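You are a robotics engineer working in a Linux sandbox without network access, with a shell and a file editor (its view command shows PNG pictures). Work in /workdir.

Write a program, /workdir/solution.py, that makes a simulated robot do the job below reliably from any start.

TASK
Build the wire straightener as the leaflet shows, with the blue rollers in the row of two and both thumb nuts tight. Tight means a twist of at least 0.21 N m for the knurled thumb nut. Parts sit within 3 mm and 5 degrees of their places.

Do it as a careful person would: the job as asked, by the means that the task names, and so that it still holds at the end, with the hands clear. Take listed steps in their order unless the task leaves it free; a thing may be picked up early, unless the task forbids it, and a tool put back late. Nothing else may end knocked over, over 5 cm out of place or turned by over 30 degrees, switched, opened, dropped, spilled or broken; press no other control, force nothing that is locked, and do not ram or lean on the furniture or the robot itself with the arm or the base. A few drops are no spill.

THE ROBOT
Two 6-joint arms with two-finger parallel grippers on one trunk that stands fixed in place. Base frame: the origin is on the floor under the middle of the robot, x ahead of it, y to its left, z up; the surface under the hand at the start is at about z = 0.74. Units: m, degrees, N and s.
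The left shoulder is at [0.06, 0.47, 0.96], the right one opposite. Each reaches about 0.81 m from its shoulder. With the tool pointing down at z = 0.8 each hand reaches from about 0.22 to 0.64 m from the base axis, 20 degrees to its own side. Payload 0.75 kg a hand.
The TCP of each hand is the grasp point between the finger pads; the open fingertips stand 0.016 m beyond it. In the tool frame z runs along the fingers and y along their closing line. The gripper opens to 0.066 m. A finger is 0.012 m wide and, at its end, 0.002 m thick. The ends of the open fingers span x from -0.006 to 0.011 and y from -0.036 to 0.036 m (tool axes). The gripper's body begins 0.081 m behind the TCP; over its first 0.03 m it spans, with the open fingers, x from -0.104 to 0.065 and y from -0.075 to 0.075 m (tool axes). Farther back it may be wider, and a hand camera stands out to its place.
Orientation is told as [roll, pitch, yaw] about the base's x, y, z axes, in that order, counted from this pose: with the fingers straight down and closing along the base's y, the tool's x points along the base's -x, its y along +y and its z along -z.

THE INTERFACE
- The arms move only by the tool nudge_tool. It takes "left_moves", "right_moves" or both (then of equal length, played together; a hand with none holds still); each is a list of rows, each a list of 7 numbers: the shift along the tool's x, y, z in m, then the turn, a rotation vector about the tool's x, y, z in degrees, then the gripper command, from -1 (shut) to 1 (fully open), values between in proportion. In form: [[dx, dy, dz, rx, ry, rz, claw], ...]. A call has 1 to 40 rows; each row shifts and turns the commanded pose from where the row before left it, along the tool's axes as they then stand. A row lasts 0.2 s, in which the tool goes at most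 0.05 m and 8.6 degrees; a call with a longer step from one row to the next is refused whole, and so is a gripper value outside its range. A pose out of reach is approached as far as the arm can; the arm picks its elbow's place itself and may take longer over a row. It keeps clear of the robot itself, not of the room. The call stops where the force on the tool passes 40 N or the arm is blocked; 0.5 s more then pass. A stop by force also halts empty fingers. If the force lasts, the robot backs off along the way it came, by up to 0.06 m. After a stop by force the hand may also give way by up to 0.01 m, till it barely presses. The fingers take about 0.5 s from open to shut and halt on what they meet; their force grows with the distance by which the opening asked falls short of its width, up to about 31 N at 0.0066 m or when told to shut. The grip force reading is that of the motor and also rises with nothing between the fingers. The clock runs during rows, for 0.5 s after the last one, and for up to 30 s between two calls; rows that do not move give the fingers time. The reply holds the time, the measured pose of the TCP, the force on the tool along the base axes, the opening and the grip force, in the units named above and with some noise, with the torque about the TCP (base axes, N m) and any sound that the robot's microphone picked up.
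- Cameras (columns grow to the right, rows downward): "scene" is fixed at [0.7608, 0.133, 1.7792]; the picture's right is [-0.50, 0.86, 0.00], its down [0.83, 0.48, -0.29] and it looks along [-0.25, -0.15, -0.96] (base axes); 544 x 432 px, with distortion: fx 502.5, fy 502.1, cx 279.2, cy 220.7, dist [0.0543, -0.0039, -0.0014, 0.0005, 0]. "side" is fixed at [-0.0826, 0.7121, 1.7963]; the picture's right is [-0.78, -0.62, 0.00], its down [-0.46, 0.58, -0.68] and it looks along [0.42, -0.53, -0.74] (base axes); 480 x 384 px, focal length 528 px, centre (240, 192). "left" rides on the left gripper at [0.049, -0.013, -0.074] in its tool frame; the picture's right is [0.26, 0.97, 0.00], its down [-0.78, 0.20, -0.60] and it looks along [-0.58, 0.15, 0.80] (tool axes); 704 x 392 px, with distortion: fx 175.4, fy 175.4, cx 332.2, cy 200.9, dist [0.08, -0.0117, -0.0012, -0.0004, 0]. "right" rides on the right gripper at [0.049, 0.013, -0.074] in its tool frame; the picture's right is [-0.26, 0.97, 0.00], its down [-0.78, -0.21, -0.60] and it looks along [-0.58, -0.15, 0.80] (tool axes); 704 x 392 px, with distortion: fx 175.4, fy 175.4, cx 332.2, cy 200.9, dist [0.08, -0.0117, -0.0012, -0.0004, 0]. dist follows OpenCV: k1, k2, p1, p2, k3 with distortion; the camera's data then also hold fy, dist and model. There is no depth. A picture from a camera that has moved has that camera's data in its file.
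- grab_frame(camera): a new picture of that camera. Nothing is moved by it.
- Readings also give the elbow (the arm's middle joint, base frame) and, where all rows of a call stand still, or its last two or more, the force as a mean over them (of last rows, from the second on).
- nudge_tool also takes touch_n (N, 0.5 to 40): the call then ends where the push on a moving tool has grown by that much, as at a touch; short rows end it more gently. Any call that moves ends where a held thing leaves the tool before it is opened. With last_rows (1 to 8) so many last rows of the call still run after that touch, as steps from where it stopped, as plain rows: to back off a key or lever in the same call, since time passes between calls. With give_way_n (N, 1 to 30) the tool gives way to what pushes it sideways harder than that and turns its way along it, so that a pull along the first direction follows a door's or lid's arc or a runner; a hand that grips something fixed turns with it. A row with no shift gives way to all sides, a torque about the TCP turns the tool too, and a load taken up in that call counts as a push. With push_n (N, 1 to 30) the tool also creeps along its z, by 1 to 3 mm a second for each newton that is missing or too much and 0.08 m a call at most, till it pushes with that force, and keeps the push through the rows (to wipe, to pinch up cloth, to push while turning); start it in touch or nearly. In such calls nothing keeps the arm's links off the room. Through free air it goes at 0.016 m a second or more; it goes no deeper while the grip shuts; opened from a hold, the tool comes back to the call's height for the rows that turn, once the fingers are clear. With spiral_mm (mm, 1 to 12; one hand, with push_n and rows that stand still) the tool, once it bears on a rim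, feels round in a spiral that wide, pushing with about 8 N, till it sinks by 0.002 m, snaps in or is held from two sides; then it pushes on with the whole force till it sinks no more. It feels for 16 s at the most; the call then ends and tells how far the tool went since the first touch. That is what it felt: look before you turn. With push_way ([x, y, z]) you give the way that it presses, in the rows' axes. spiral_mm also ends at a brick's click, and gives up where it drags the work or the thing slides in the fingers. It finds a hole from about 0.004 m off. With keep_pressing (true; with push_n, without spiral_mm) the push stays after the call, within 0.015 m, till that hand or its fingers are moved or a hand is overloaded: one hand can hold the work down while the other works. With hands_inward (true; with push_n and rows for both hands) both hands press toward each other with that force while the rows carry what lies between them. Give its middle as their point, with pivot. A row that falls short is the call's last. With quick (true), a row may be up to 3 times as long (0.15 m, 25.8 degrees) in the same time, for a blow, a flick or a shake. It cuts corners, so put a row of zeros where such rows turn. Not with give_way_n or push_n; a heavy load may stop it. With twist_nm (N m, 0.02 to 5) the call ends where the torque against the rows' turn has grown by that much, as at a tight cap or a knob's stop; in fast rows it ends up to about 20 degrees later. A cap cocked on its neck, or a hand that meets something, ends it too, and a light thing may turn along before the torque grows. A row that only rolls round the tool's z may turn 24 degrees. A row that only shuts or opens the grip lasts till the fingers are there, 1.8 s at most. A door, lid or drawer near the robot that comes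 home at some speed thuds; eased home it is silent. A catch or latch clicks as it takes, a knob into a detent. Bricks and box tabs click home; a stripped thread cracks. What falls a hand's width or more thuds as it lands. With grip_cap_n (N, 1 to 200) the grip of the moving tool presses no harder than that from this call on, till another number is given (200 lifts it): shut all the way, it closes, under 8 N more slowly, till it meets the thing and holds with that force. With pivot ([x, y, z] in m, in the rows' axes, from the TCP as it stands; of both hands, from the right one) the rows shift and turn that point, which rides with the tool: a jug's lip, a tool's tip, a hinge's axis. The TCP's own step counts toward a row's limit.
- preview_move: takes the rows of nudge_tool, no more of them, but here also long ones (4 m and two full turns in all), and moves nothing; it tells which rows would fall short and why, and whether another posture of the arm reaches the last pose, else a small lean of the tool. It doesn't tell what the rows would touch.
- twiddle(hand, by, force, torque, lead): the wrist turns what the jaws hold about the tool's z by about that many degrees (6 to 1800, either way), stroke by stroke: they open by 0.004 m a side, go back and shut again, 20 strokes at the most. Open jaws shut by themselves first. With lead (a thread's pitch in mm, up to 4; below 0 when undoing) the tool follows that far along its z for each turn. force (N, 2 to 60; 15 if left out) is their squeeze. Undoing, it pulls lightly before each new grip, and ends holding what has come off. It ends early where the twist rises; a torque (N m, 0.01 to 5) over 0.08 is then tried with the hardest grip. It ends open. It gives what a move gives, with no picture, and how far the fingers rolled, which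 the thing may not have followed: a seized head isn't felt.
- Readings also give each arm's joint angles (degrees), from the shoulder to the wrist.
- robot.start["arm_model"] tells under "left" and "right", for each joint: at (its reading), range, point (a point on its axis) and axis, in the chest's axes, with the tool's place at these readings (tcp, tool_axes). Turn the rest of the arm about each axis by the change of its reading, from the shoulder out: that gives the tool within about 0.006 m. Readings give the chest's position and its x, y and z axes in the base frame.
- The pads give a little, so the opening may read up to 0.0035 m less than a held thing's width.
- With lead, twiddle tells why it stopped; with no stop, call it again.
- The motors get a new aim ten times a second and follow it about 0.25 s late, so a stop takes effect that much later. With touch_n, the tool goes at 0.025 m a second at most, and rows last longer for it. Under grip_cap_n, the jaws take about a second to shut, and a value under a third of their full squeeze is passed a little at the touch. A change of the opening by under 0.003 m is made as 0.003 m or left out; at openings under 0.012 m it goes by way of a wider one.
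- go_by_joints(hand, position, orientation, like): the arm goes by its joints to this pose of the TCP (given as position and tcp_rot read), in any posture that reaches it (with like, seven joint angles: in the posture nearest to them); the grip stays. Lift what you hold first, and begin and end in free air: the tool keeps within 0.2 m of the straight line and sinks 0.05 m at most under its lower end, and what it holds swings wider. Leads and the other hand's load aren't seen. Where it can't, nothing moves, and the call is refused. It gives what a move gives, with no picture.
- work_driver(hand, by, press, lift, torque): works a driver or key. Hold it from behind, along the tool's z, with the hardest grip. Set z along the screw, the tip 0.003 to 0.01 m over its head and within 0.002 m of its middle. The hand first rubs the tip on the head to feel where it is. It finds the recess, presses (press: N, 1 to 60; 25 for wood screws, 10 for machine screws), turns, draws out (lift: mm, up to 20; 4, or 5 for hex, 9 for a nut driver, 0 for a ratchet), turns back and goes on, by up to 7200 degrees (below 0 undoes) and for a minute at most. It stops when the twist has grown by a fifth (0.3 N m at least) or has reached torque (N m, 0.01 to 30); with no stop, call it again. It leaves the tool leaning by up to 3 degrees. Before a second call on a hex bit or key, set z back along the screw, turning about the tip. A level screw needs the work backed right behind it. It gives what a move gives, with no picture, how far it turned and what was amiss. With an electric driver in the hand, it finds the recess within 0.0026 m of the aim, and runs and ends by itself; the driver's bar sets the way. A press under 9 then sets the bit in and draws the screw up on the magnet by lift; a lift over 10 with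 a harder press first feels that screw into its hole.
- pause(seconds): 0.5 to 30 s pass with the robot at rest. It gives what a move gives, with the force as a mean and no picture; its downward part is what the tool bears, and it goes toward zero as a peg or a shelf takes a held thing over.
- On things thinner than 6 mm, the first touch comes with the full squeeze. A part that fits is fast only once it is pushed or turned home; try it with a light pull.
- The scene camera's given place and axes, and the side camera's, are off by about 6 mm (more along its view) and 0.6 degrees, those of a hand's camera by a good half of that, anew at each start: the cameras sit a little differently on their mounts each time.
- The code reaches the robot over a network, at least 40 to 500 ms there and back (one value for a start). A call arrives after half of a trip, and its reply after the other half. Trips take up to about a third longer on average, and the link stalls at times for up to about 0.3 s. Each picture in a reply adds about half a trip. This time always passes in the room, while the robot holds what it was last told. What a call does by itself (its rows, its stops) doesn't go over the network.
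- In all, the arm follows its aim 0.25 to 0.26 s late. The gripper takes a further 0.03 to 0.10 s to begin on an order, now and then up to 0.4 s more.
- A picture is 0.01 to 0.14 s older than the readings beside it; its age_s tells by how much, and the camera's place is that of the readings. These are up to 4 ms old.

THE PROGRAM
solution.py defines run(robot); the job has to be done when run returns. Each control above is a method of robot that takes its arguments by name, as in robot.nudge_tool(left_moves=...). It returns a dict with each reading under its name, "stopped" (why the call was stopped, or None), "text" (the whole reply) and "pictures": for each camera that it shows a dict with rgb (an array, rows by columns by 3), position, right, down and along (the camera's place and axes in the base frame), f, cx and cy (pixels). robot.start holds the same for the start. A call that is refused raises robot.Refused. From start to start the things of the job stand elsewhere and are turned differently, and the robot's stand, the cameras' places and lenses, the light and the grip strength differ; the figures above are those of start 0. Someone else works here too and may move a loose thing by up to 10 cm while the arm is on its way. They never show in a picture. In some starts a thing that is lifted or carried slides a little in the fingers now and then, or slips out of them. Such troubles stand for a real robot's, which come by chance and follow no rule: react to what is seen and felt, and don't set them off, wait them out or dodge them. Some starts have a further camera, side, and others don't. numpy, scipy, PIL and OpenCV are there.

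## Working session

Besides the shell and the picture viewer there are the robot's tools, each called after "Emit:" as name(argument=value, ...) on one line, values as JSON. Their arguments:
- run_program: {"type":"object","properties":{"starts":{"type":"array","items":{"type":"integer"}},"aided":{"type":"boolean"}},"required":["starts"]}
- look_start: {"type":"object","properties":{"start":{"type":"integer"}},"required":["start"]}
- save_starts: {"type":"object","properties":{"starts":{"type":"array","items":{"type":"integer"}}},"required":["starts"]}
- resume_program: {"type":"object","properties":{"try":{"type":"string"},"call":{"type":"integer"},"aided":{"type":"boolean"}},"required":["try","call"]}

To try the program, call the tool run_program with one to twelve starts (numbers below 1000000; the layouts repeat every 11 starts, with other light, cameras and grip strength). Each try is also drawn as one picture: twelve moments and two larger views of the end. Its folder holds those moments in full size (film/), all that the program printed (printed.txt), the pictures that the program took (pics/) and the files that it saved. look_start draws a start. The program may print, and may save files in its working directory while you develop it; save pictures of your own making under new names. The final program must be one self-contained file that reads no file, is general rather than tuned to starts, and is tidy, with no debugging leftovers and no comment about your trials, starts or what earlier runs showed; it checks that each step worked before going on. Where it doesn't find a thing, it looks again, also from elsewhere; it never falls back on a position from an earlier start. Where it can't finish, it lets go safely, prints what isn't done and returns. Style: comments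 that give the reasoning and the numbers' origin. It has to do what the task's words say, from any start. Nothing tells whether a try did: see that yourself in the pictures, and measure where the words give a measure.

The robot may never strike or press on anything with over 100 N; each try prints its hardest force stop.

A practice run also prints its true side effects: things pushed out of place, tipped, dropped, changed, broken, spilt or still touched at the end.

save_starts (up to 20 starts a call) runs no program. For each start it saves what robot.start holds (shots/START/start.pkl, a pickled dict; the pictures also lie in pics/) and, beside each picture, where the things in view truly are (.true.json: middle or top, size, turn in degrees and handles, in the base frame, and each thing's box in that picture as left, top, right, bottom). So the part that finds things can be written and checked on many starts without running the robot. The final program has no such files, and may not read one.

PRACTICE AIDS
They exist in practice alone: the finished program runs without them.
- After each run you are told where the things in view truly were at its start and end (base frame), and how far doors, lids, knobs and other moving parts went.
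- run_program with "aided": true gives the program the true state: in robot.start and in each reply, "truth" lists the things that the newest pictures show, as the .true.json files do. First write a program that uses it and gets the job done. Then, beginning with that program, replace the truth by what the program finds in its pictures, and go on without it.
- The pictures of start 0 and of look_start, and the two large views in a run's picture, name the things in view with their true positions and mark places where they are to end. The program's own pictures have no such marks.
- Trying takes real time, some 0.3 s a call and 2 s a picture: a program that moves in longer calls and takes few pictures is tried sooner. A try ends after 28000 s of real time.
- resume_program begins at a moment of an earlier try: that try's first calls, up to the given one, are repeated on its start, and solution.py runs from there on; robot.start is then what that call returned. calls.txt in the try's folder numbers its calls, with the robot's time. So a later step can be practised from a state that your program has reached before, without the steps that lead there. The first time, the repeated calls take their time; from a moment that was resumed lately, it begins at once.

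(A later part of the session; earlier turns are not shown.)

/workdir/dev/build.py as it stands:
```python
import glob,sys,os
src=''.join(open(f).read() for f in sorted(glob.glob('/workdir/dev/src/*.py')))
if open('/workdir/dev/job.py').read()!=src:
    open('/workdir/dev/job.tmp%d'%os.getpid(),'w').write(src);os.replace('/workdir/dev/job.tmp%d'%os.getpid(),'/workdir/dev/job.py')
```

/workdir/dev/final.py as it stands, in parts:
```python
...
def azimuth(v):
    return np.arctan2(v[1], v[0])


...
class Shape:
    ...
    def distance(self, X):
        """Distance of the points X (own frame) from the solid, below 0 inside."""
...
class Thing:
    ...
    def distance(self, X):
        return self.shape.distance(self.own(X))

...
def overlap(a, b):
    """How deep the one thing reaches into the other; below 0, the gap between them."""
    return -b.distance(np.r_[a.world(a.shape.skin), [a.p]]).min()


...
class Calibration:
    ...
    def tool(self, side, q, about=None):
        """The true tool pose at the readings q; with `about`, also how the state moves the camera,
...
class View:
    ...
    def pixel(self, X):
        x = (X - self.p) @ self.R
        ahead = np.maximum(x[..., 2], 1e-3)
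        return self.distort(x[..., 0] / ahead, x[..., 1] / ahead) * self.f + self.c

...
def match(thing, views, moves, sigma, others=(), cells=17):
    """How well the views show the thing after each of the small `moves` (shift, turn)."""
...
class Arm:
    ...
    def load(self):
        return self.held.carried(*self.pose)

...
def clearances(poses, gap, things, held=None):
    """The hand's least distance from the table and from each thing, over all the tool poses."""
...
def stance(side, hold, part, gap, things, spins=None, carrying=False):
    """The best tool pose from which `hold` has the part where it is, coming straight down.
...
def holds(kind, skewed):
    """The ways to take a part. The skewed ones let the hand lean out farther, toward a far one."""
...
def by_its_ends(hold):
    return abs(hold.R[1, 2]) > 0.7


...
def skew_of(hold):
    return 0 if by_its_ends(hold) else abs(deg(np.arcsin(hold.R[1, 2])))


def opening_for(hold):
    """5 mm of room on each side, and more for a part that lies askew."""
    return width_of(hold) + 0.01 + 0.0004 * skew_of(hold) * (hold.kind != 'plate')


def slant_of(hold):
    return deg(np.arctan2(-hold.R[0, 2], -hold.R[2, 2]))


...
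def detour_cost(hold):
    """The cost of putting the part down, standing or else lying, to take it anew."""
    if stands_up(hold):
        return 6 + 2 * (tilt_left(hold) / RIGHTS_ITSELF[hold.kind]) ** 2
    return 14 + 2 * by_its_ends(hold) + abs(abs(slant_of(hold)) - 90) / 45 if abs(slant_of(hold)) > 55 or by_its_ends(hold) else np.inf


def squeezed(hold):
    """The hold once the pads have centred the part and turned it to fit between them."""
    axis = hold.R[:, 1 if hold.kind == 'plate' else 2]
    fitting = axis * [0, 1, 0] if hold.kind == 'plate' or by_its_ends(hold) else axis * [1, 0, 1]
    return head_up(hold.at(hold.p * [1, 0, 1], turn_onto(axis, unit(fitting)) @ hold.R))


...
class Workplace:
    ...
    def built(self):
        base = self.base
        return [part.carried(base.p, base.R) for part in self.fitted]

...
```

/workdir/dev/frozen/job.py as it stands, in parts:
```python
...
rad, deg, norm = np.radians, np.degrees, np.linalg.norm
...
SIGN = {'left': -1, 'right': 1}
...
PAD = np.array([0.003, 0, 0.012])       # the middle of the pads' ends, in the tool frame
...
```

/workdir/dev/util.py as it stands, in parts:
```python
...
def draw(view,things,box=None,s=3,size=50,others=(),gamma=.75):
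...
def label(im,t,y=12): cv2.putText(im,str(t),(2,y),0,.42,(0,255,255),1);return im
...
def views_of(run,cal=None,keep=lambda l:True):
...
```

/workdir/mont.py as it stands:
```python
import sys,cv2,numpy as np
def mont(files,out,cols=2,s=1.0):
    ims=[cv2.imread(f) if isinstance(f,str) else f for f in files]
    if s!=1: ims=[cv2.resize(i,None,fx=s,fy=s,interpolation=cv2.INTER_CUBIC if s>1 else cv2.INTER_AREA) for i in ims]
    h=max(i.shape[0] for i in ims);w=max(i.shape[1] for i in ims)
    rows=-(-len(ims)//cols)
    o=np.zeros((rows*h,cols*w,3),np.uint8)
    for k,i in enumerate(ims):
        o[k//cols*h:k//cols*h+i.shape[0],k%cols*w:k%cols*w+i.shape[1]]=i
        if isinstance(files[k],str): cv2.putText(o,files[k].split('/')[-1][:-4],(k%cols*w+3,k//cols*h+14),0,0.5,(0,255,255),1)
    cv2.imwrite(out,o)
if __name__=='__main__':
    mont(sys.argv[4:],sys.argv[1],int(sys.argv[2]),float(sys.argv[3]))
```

```bash
cd /workdir/runs; awk '$1>=755 && $1<=905' 026_start63/notes.txt | grep 'sight\|seated' | cut -c1-100; cd ../dev; cat > t5.py <<'E'
from util import *
run='026_start63'
w=load(f'/workdir/runs/{run}/cp897.pkl')
V=views_of(run,w.cal,keep=lambda l:777<l['n']<905)
ims=[label(draw(v,w.built[::-1][:1]+[w.base]+[t for t in w.built if t.kind=='plate'],size=70,s=2.4,others=[t for t in w.built if t.kind in('plate','nut')][:0]),v.n) for v in V]
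ims=ims[:8]
cv2.imwrite('/workdir/v/a.png',np.vstack([np.hstack(ims[k:k+4]) for k in (0,4)]))
E
python3 t5.py
```

```text
759 t1330 sight base 89 180 0.72 [0.1 0.2 0.3]
759 t1330 seated plate [0.6 0.  1.2] 1.12 0.91 0.97
767 t1348 sight base 57 66 0.51 [ 0.4 -0.  -0.1]
778 t1370 sight base 109 137 3.10 [0.6 0.1 0.6]
778 t1370 seated nut [ 0.3 -0.4  7.7] 0.53 0.89 0.85
780 t1376 sight base 59 62 1.37 [ 0.2 -0.4  0.1]
780 t1376 seated nut [0.4 0.2 8.1] 2.23 0.91 0.73
883 t1559 sight base 31 62 3.11 [ 0.3 -0.6  0.1]
883 t1559 seated nut [0.3 0.2 2.2] 0.12 0.44 0.56
889 t1566 sight base 46 52 60 [ 2.2 -2.9  1. ]
889 t1566 sight base 12.28 35 2.33 [ 0.7 -0.   0.3]
889 t1566 sight base 43 50 31 [ 2.  -1.8  0.2]
889 t1566 seated nut [ 0.1 -0.3  2.3] 0.73 0.36 0.50
891 t1569 sight base 69 89 46 [ 1.5 -2.3  1.1]
897 t1576 sight base 41 47 58 [ 2.2 -2.9  0.9]
897 t1576 sight base 12.99 34 1.57 [ 0.6 -0.   0.1]
897 t1576 sight base 43 49 26 [ 1.8 -1.7  0.3]
897 t1576 seated nut [ 0.  -0.4  2.6] 0.37 0.36 0.52
904 t1584 sight base 45 49 56 [ 2.1 -2.8  1.1]
904 t1584 sight base 12.51 34 1.49 [0.5 0.2 0.3]
904 t1584 sight base 39 49 24 [ 1.6 -1.8  0.1]
904 t1584 seated nut [-0.1 -0.3  2.9] 0.57 0.37 0.51
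```

View /workdir/v/a.png

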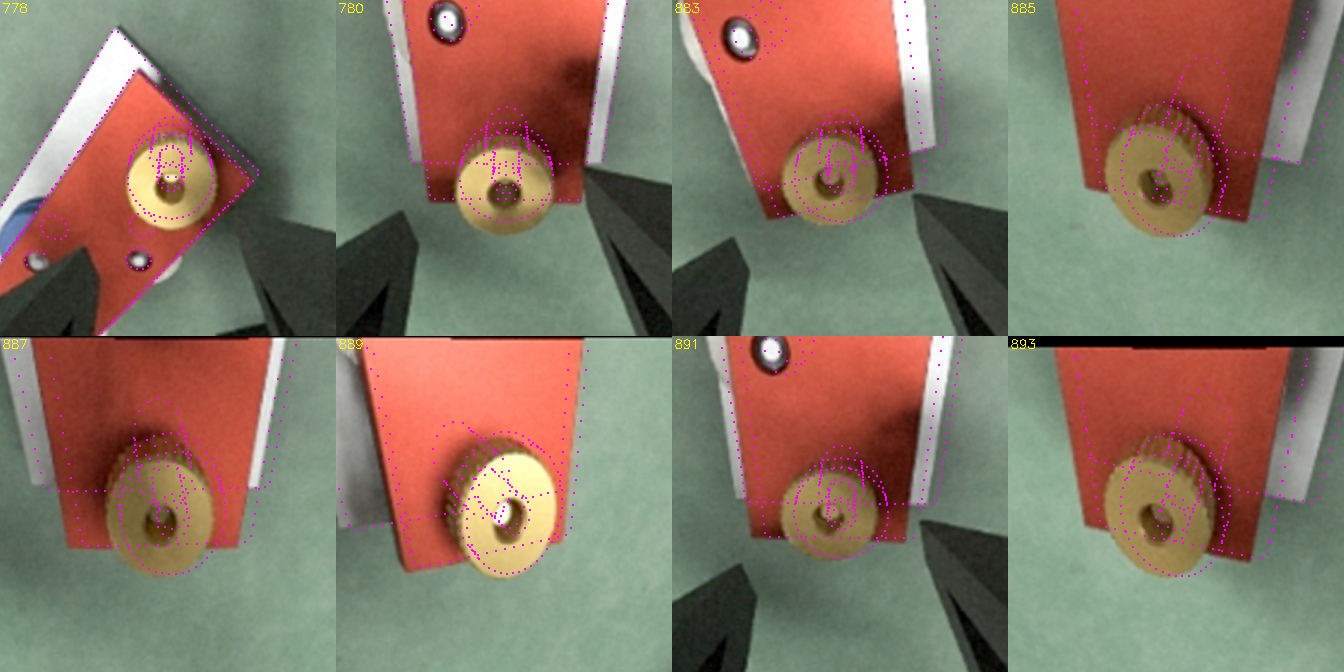

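```bash
cd /workdir/runs; f(){ grep -v ' sight \| part \|towing\|== cp' 026_start$1/notes.txt | awk -v a=$2 -v b=$3 '{n=($1=="!!"||$1=="CHAOS")?$2:$1} n+0>=a && n+0<=b' | cut -c1-${4:-140}; }; echo 64; f 64 405 850 | grep -v 'hold\|hover\|down\|peck'| head -60; grep ' part .* True' 026_start64/notes.txt | awk '$1>400' | cut -c1-90
```

```text
64
406 t799 again bush [429.7 277.2 768.8] [-0.6 -0.6  1.1] 0.84 0.74 0.69
410 t806 gripped 14.80 [-0.7 -0.4 -0.7]
   CHAOS 411 bush 20 [335.1 -99.9 815. ]
411 t812 MISS the bush slipped out of the fingers [335.1 -99.9 815. ]
426 t834 plan bush [334.9 -97.8 769.5] 180 False 18.85 right 135 False
432 t847 plan bush [335.5 -97.6 769.9] 180 True 18.85 left -135 False
435 t860 again bush [335.1 -97.8 769.7] [-0.4 -0.2 -0.2] 180 0.41 0.13
442 t878 plan bush [335.7 -97.8 769.4] 180 True 18.98 left -135 False
445 t891 again bush [335.7 -98.1 769.3] [-0.1 -0.3 -0.1] 180 0.42 0.12
452 t909 plan bush [335.6 -97.7 769.9] 180 True 18.84 left -135 False
455 t922 again bush [334.6 -97.7 769.9] [-1. -0.  0.] 180 0.43 0.13
462 t940 plan bush [334.8 -98.  770.6] 180 True 18.45 right 135 False
464 t947 again bush [333.9 -97.8 770.7] [-0.9  0.3  0.1] 180 0.54 0.11
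470 t959 plan bush [334.7 -98.1 770.9] 180 True 18.34 right 135 False
472 t967 again bush [333.6 -98.  771. ] [-1.1  0.1  0. ] 180 0.57 0.12
478 t978 plan bush [334.7 -98.  770.8] 180 True 18.38 right 135 False
480 t986 again bush [333.8 -98.2 770.7] [-0.9 -0.3 -0.1] 180 0.56 0.14
486 t998 plan bush [335.4 -97.4 769.8] 180 True 18.92 left -135 False
489 t1011 again bush [335.6 -98.1 769.7] [ 0.2 -0.6 -0.1] 180 0.40 0.14
496 t1028 plan bush [335.1 -97.9 770.5] 180 True 18.57 left -135 False
499 t1042 again bush [334.8 -97.6 770.1] [-0.3  0.3 -0.4] 180 0.40 0.13
506 t1060 plan bush [335.5 -97.6 769.5] 180 True 18.99 left -135 False
509 t1072 again bush [336.  -98.2 769.4] [ 0.5 -0.6 -0.1] 180 0.40 0.13
516 t1091 plan bush [335.5 -97.3 769.5] 180 True 19.07 left -135 False
519 t1102 again bush [335.9 -97.9 769.4] [ 0.4 -0.6 -0. ] 180 0.39 0.13
526 t1120 plan bush [335.5 -97.8 769.8] 180 True 18.81 left -135 False
529 t1133 again bush [335.5 -97.9 769.8] [-0.  -0.1 -0. ] 180 0.41 0.15
536 t1151 plan bush [334.6 -98.2 770.2] 180 True 18.54 left -135 False
539 t1164 again bush [334.8 -97.9 770.1] [ 0.2  0.4 -0.1] 180 0.41 0.14
546 t1182 plan bush [334.7 -98.  770.5] 180 True 18.45 right 135 False
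548 t1190 again bush [335.2 -99.3 770.3] [ 0.5 -1.3 -0.2] 180 0.62 0.24
550 t1194 gripped 18.50 [-1.1 -0.6  1.7]
554 t1208 aside bush [ 281.9 -348.4  749.4] 98 2.49
557 t1212 plan bush [432.  422.  767.6] 0.26 True 0.60 left 24 True
560 t1221 again bush [431.6 420.7 769.2] [-0.4 -1.3  1.5] 0.28 0.76 0.69
566 t1231 gripped 14.40 [-1.3 -0.9 -1.5]
   CHAOS 567 bush 8 [471.6 221.6 826.4]
567 t1234 MISS the bush slipped out of the fingers [471.6 221.6 826.4]
581 t1249 plan bush [465.  310.4 767.6] 0.13 True 0.54 left 24 True
583 t1253 again bush [465.6 310.9 768.7] [0.5 0.5 1.1] 0.21 0.85 0.75
588 t1262 gripped 14.40 [-0.2  0.2 -1.6]
605 t1293 seated bush [ 0.3  0.7 -0.4] 0.51 0.61 0.67
605 t1293 plan bush [ 281.9 -348.4  749.4] 100 True 3.49 right -47 True
608 t1304 again bush [ 286.8 -361.5  748.3] [  4.8 -13.1  -1.1] 101 0.32 0.05
628 t1334 again blue [ 343.3 -288.6  748. ] [ 0.5 -0.3  0.2] 0.28 0.91 0.77
635 t1345 seated bush [ 0.5  0.6 -0.4] 1.72 0.35 -0.11
685 t1429 plan bush [ 491.3 -575.1  752. ] 134 False inf None None None
698 t1454 seated bush [ 0.8  0.1 -0.1] 1.76 0.37 -0.11
426 t834 part bush True [334.9 -97.8 769.5] 180 1.09
432 t847 part bush True [335.5 -97.6 769.9] 180 1.12
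442 t878 part bush True [335.7 -97.8 769.4] 180 1.10
452 t909 part bush True [335.6 -97.7 769.9] 180 1.09
462 t940 part bush True [334.8 -98.  770.6] 180 1.07
470 t959 part bush True [334.7 -98.1 770.9] 180 1.08
478 t978 part bush True [334.7 -98.  770.8] 180 1.07
486 t998 part bush True [335.4 -97.4 769.8] 180 1.14
486 t998 part bush True [ 327.8 -136.5  791.3] 0.28 0.85
496 t1028 part bush True [335.1 -97.9 770.5] 180 1.11
506 t1060 part bush True [335.5 -97.6 769.5] 180 1.14
506 t1060 part bush True [ 327.8 -136.5  791.3] 0.32 0.84
516 t1091 part bush True [335.5 -97.3 769.5] 180 1.13
526 t1120 part bush True [335.5 -97.8 769.8] 180 1.14
536 t1151 part bush True [334.6 -98.2 770.2] 180 1.06
546 t1182 part bush True [334.7 -98.  770.5] 180 1.10
581 t1249 part bush True [465.  310.4 767.6] 0.13 1.42
685 t1429 part bush True [ 491.3 -575.1  752. ] 134 0.77
```

```bash
cd /workdir/runs; f(){ grep -v ' sight \| part \|towing\|== cp' 026_start$1/notes.txt | awk -v a=$2 -v b=$3 '{n=($1=="!!"||$1=="CHAOS")?$2:$1} n+0>=a && n+0<=b' | cut -c1-${4:-140}; }; echo 62; f 62 888 1056 | head -40
```

```text
62
891 t1540 gripped 35 [1.  0.3 0. ]
   CHAOS 892 blue 13 [335.6 -21.7 810.3]
892 t1544 MISS the blue roller slipped out of the fingers [335.6 -21.7 810.3]
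906 t1555 plan blue [333.1 -21.1 789.6] 0.70 True 0.05 right 12.00 True
908 t1560 again blue [331.4 -24.1 789.3] [-1.7 -3.  -0.3] 0.75 0.66 0.80
911 t1566 gripped 38 [ 0.8 -0.1 -0.6]
913 t1567 hold 0.53 [-0.7 -0.1  1.2] [-0.1 -3.1  0. ]
913 t1567 hover [0.6 0.6 0.7] 3.02
918 t1575 peck 26 [ 0.3  0.5 29. ] [-0.1  4.1 22.7]
923 t1582 peck 26 [ 0.6  0.5 29.7] [-2.8  2.3 15.3]
928 t1589 peck 17.00 [-1.9  1.  19.5] [-1.9  3.8 14.9]
933 t1596 peck 17.00 [-1.2  0.8 20.4] [-2.1  3.  14.8]
938 t1604 peck 17.00 [-1.7  0.5 19.7] [-3.5  2.3 14.8]
943 t1611 peck 17.00 [-0.6  0.5 20.3] [-0.9  3.2 15.2]
948 t1618 peck 17.00 [-1.9  1.6 20.4] [-2.4  4.  14.6]
953 t1625 peck 17.00 [-1.5  0.  19.9] [-1.4  3.6 15.7]
958 t1632 peck 17.00 [ 0.3  1.3 20.6] [-0.5  4.  14.3]
963 t1639 peck 17.00 [-2.5  1.6 19.5] [-3.8  4.1 14.8]
965 t1641 hold 0.53 [-2.   0.   2.8] [  0.6 -15.3   0.1]
965 t1641 hover [15.1 -6.   3.5] 15.73
967 t1643 hold 0.66 [-0.3  0.8 -1.6] [ 3.  -7.6  0.7]
967 t1643 hover [-1.8 -0.5 -1.4] 7.60
969 t1645 hold 0.59 [-0.3 -0.1  0.9] [0.2 0.1 0.1]
969 t1645 hover [-0.7 -1.1 -2.2] 0.44
974 t1652 peck 26 [-1.3  0.1 29.8] [-1.   4.8 22.1]
979 t1660 peck 26 [ 1.8  1.1 31.1] [-2.6  3.6 20.3]
   !! 984 stopped in row 8 (right hand): the held thing left the tool; the commanded pose is now the measured one stopped in row 8 (right ha
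984 t1667 MISS the blue roller slipped out of the fingers [332.9 -21.5 778.5]
1005 t1687 seated blue [-0.  -0.1  0.6] 0.74 0.25 -0.00
1029 t1713 plan blue [ 695.1 -101.2  757.9] 90 False inf None None None
1035 t1729 plan blue [ 695.3 -101.5  757.8] 90 True inf None None None
1035 t1729 MISS the blue roller is out of reach [ 695.3 -101.5  757.8]
1045 t1742 again blue [ 695.  -100.9  757. ] [-0.2  0.6 -0.8] 89 0.48 0.53
1045 t1742 plan blue [ 695.3 -101.5  757.8] 90 False inf None None None
1051 t1754 plan blue [ 695.5 -101.2  757.8] 90 True inf None None None
1051 t1754 MISS the blue roller is out of reach [ 695.5 -101.2  757.8]
```

```bash
cd /workdir/dev; cat > t5.py <<'E'
from util import *
run='026_start62'
w=load(f'/workdir/runs/{run}/end.pkl');w.robot=Off
part=next(p for p in w.loose if p.kind=='blue');L=w.fixtures[1]
print(part.p*1e3,part.R[:,2],L.p*1e3,deg(azimuth(L.R[:,0])),overlap(part,L)*1e3,[(t.kind,round(1e3*t.distance(part.p))) for t in w.things() if t.distance(part.p)<.1])
rows=[]
for skewed in (0,1):
  for side in SIGN:
    for hold in holds('blue',skewed):
        things=[t for t in w.things() if t is not part]
        a=stance(side,hold,part,opening_for(hold),[]);b=stance(side,hold,part,opening_for(hold),things)
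        if a.cost<np.inf: rows.append((side,round(slant_of(hold)),round(skew_of(hold)),by_its_ends(hold),round(a.cost,1),round(b.cost,1),detour_cost(squeezed(hold)),round(1e3*clearances([(a.p,a.R)],opening_for(hold),things).min(),1)))
for r in rows: print(*r)
V=views_of(run,w.cal,keep=lambda l:1029<l['n']<1036)
cv2.imwrite('/workdir/v/a.png',np.hstack([label(draw(v,[part,L],size=70,s=2.4),v.n) for v in V]))
E
python3 t5.py
```

```text
[ 695.  -101.6  757.8] [-0.  1.  0.] [ 712. -105.  740.] 0.0 -3.3473120049523093 [('leaflet', 21), ('blue', -2)]
```

View /workdir/v/a.png

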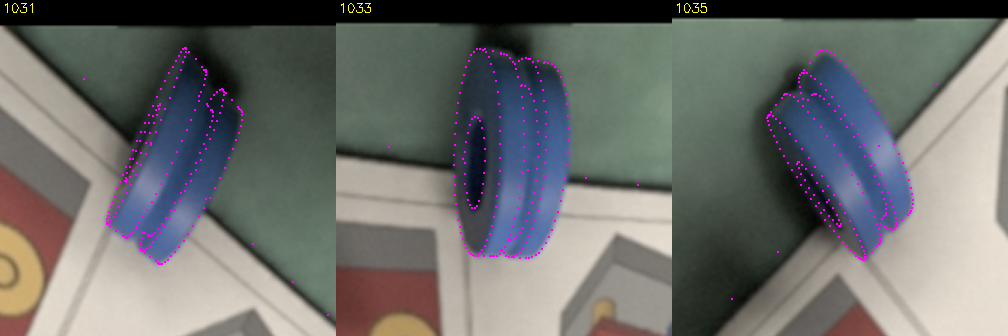

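```bash
cd /workdir/dev; cat > t5.py <<'E'
from util import *
run='026_start64'
w=load(f'/workdir/runs/{run}/cp432.pkl');w.robot=Off
part=next(p for p in w.loose if p.kind=='bush' and p.p[1]<0)
V=views_of(run,w.cal,keep=lambda l:426<l['n']<436 or 546<l['n']<553)
print([v.n for v in V])
cv2.imwrite('/workdir/v/a.png',np.hstack([label(draw(v,[],box=np.r_[u-50,u+50],s=2.4),v.n) for v in V for u in [v.pixel(part.p if v.n<550 else v.tool[0]+v.tool[1]@PAD).astype(int)]]))
import re,collections
G=collections.defaultdict(list)
for f in glob.glob('/workdir/runs/02[46]_*/notes.txt'):
    k=None
    for l in open(f):
        a=l.split()
        if len(a)>3 and a[2]=='plan': k=a[3]
        if len(a)>3 and a[2]=='gripped': G[k].append(float(a[3]))
for k,g in G.items(): print(k,sorted(collections.Counter(np.round(g).astype(int).tolist()).items()))
E
python3 t5.py
```

```text
[428, 430, 432, 435, 548, 552]
blue [(34, 9), (35, 41), (38, 1)]
axle [(10, 61), (11, 77)]
bush [(14, 6), (15, 126), (18, 1), (20, 1), (21, 2)]
white [(34, 16), (35, 55)]
plate [(0, 1), (52, 25)]
nut [(26, 20), (27, 35)]
```

View /workdir/v/a.png

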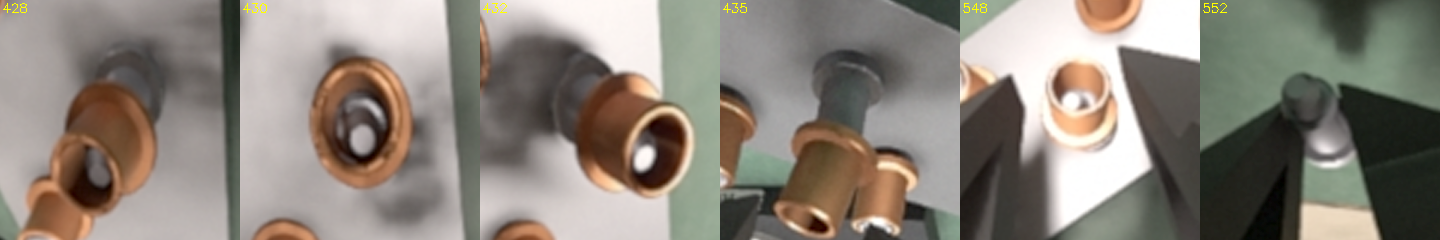

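```bash
cd /workdir/runs; f(){ grep -v ' part \|towing\|== cp' 026_start$1/notes.txt | awk -v a=$2 -v b=$3 '{n=($1=="!!"||$1=="CHAOS")?$2:$1} n+0>=a && n+0<=b' | cut -c1-${4:-140}; }; echo 57; f 57 415 440; echo 58; f 58 396 412; f 58 544 560;  f 58 665 770 | grep -v sight; echo 65; f 65 895 950 | grep -v sight
```

```text
57
415 t742 sight base 115 122 0.88 [-0.  -0.1 -0.3]
415 t742 seated bush [0.4 0.3 0.8] 0.79 0.62 0.70
415 t742 plan bush [362.4 381.8 749.5] 98 False 10.57 left 75 False
421 t752 plan bush [363.6 382.  749.4] 100 True 10.75 left 75 False
423 t760 again bush [364.3 382.5 749. ] [ 0.6  0.5 -0.4] 93 0.44 0.62
   !! 428 stopped in row 3 (left hand): the force on the tool passed its limit at 42 N (the readings are from after the stop); the commanded
429 t768 gripped 14.80 [-1.2  0.   5.1]
432 t778 hold 0.49 [ 0.5 -0.   0.1] [-0.2 -4.   0.6]
433 t781 aside bush [339.7 218.1 749.6] 18.34 0.37
436 t785 plan bush [339.7 218.1 749.6] 0.00 True 0.35 left 12.00 True
438 t793 again bush [335.8 209.2 750.4] [-3.8 -8.9  0.8] 0.02 0.72 0.81
438 t793 plan bush [335.8 209.2 750.4] 0.02 True 0.34 left 12.00 True
440 t796 again bush [335.6 209.8 751.3] [-0.3  0.6  0.9] 0.04 0.69 0.80
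58
396 t711 down [ 0.8 -1.2  1.1]
400 t716 sight base 122 194 3.39 [ 0.5 -0.8 -0.3]
400 t716 seated bush [-0.2 -0.2 -0.3] 0.36 0.74 0.83
400 t716 plan bush [646.2 150.2 749.7] 0.28 True inf None None None
400 t716 MISS the bush is out of reach [646.2 150.2 749.7]
544 t947 sight base 221 253 0.49 [ 0.  -0.2  0.2]
544 t947 seated blue [0.3 0.7 1.6] 0.04 0.90 0.77
544 t947 plan plate [ 596.9 -317.1  771.1] 1.96 True 0.33 right -0.00 True
546 t950 again plate [ 600.7 -321.4  771.8] [ 3.7 -4.2  0.7] 1.30 0.93 0.97
552 t959 gripped 0.00 [-0.1  1.5  5.3]
553 t961 MISS the fingers missed the top plate [ 600.7 -321.4  771.8]
671 t1164 stroke {'twist_nm': 0.12} False 281 [-0.6  1.8  1.3] [-8.   2.4  2.1] 26 0.06 30
682 t1183 stroke {'twist_nm': 0.12} True 227 [0.9 5.1 1.2] [-2.2 -3.1  1.7] 26 -0.08 30
693 t1203 stroke {'twist_nm': 0.23} True 29 [0.7 0.1 0.2] [ 0.3 -2.4  0.2] 26 -0.21 30
703 t1216 stroke {} False 36 [-0.2 -0.5  0.8] [ 2.9 -7.2  0.6] 27 0.41 30
   !! 710 stopped in row 6 (right hand): the held thing left the tool; the commanded pose is now the measured one stopped in row 6 (right ha
710 t1225 stroke {} False 17.91 [-0.9 -2.6 -0.8] [-7.  -3.7 -3.6] 0.00 0.01 24
719 t1236 MISS the thumb nut was not between the fingers [458.7 -82.3 798.2]
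743 t1262 base 0.79 [ 361. -117.  788.] 12.00
747 t1268 plate [ 367.6 -125.3  788. ] 0.81 1.77
65
897 t1700 stroke {'twist_nm': 0.12} False 280 [0.6 1.8 0.9] [-1.   1.7  1.2] 27 0.07 25
905 t1717 stroke {'twist_nm': 0.12} True 250 [-0.4  2.2  1.8] [-4.3  0.5  1.3] 27 -0.17 25
915 t1735 stroke {'twist_nm': 0.23} True 17.07 [ 0.3 -1.2 -0.3] [-0.2 -2.8 -0.6] 27 -0.02 25
924 t1748 stroke {} False 35 [-0.1 -1.7  0.1] [-5.8 -5.2 -0.3] 26 0.17 24
   !! 935 stopped in row 12 (right hand): the held thing left the tool; the commanded pose is now the measured one stopped in row 12 (right 
935 t1766 stroke {} False 35 [-0.7 -2.9 -1.4] [-11.3  -6.7  -5.5] 0.00 -0.02 19.70
944 t1779 MISS the thumb nut was not between the fingers [434.7 -51.2 798.5]
```

```bash
cd /workdir/runs; python3 - <<'E'
import glob,re,numpy as np
for f in sorted(glob.glob('02[46]_*/notes.txt')):
    out=[]
    for l in open(f):
        if ' stroke ' not in l: continue
        m=re.match(r'.* stroke (\{.*\}) (\w+) (\S+) \[(.*)\] \[(.*)\] (\S+) (\S+) (\S+)',l)
        a,b=np.array(m[4].split(),float),np.array(m[5].split(),float);d=np.hypot(*(b-a)[:2])
        if '0.23' in m[1]: out.append('T%s%.0f'%('+' if m[2]=='True' else '-',float(m[3])))
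        elif '0.12' in m[1]:
            if m[2]=='True': out.append('|R%.0f'%float(m[3]))
        else: out.append('%.0f/%.0f'%(100*float(m[7]),d))
        g=m[8]
    if out: print(f[:11],g,' '.join(out))
E
cat /workdir/dev/nutang.py | head -20; ls /workdir/runs | tr '\n' ' ' | cut -c1-1500
```

```text
024_start33 33 |R222 T+5 50/2 26/4 0/7 |R-1 T+-1 41/1 25/0 24/1 32/1 |R213 T+8 29/1 16/1 32/1 25/1 T+-1 37/2 30/1 18/1 34/0
024_start34 33 |R221 T+13 32/1 21/0 37/3 28/0 |R218 T+10 31/1 17/2 25/0 16/1 T+2 27/1 28/1 29/1 28/1
024_start36 24 |R217 T+19 22/1 15/1 28/0 23/1 |R220 T+11 9/1 27/1 18/1 28/1 T-31 T+16 21/1 14/1 25/1 17/1
024_start38 30 |R224 T+22 26/1 28/1 31/1 32/2 |R227 T+15 25/1 21/1 33/1 23/1 T+6 20/1 32/3 25/0 33/1
024_start39 28 |R216 T+8 29/0 21/1 32/1 22/1 |R217 T+20 24/1 36/1 21/0 31/0 T+15 35/3 41/5 34/1 21/1
024_start40 33 |R224 T+9 35/1 18/2 45/2 24/1 |R220 T+6 26/0 22/2 40/1 19/0 T+21 42/1 26/1 34/1 27/0
024_start42 23 |R278 T+14 27/1 14/1 24/1 21/1 |R212 T+22 32/1 23/0 18/1 26/0 T+21 27/1 15/1 28/1 15/1
024_start43 33 |R224 T+8 39/2 28/1 35/1 30/1 |R231 T+9 26/0 40/1 28/1 23/1 T+21 44/0 26/1 23/0 34/1
026_start55 30 |R212 T+2 24/1 16/6 31/1 25/0 |R216 T+13 36/1 29/1 18/1 38/1 T+14 50/4 20/1 20/5 24/1
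026_start56 26 |R236 T+5 19/1 25/1 6/1 23/1 T+9 14/1 30/0 16/0 3/4
026_start57 24 |R234 T+0 27/2 23/0 15/0 24/2 |R213 T+21 24/1 18/1 8/1 25/1 T+2 24/2 25/0 28/6 29/0
026_start58 30 |R227 T+29 41/7 1/6 |R6 T+20 30/1 14/2 30/1 23/1 |R217 T+9 25/1 17/2 26/1 26/1 T+4 37/1 17/0 8/6 21/0
026_start59 25 |R237 T+9 14/2 25/1 19/2 26/1 |R214 T+7 21/1 13/1 20/1 23/1 T+11 22/5 19/1 20/1 25/0
026_start60 26 |R223 T+27 19/1 29/1 19/1 28/0 T+9 15/1 31/1 16/1 22/1 |R214 T+15 26/2 20/1 26/1 24/1 T+8 19/1 32/1 24/1 24/0
026_start61 27 |R221 T+23 22/2 37/1 22/1 28/1
026_start63 26 |R228 T+19 18/2 24/1 24/1 24/1
026_start65 24 |R250 T+17 17/7 -2/11 |R8 T+27 19/0 15/1 15/2 41/3 |R225 T+29 13/0 22/0 19/0 24/0 T+6 19/0 18/1 13/0 31/1
026_start67 27 |R229 T+21 20/1 24/1 19/1 39/5 |R219 T+9 24/0 17/0 25/0 21/1 T+5 34/5 31/1 20/1 32/1
from util import *
V=pickle.load(open(sys.argv[1],'rb'))[:int(sys.argv[2])]
A=np.arange(720)*np.pi/360;P=[];S=[]
for tag,v,seat in V:
    nut=seat.nudged(locate(seat,[v],spread(.002,.0003,.3,.3))[0]);g=v.rgb.astype(np.float32).mean(2)
    def samp(X):
        u=v.pixel(X.reshape(-1,3)).astype(np.float32).reshape(*X.shape[:-1],2);return cv2.remap(g,u[...,0],u[...,1],cv2.INTER_CUBIC)
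    top=np.log(samp(nut.p+np.array([heading(A)*r+.0073*EZ for r in np.arange(.006,.0126,.0005)])))
    P.append(top)
P=np.array(P);P-=P.mean(0);from scipy.ndimage import gaussian_filter1d as gf
H=gf(P,3,axis=2,mode='wrap')-gf(P,30,axis=2,mode='wrap')
cv2.imwrite('/workdir/v/pol.png',np.clip(128+H.reshape(-1,720)*1500,0,255).astype(np.uint8).repeat(2,0))
def shift(a,b):
    c=np.fft.irfft((np.fft.rfft(a).conj()*np.fft.rfft(b)).sum(0));k=c.argmax();return -((k+360)%720-360)/2,c.max()/norm(a)/norm(b)
for k,(tag,v,seat) in enumerate(V): print(tag,'%.1f (%.2f)'%shift(H[0],H[k]),'%.1f (%.2f)'%shift(H[max(k-1,0)],H[k]),'%.1f (%.2f)'%shift(H[-1],H[k]))
002_start10 003_start0 004_start0 005_start0 006_start0 007_start0 008_start0 008_start1 008_start2 009_start0 010_start0 011_start0 012_start0 014_start0 014_start1 015_start1 015_start10 015_start11 015_start13 015_start26 015_start27 015_start29 015_start3 015_start6 015_start8 015_start9 016_start10 016_start29 017_start11 017_start27 017_start29 017_start8 018_start8 019_start8 020_start8 021_start8 022_start8 023_start8 024_start33 024_start34 024_start35 024_start36 024_start37 024_start38 024_start39 024_start40 024_start42 024_start43 025_start46 025_start48 026_start55 026_start56 026_start57 026_start58 026_start59 026_start60 026_start61 026_start62 026_start63 026_start64 026_start65 026_start67 
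```

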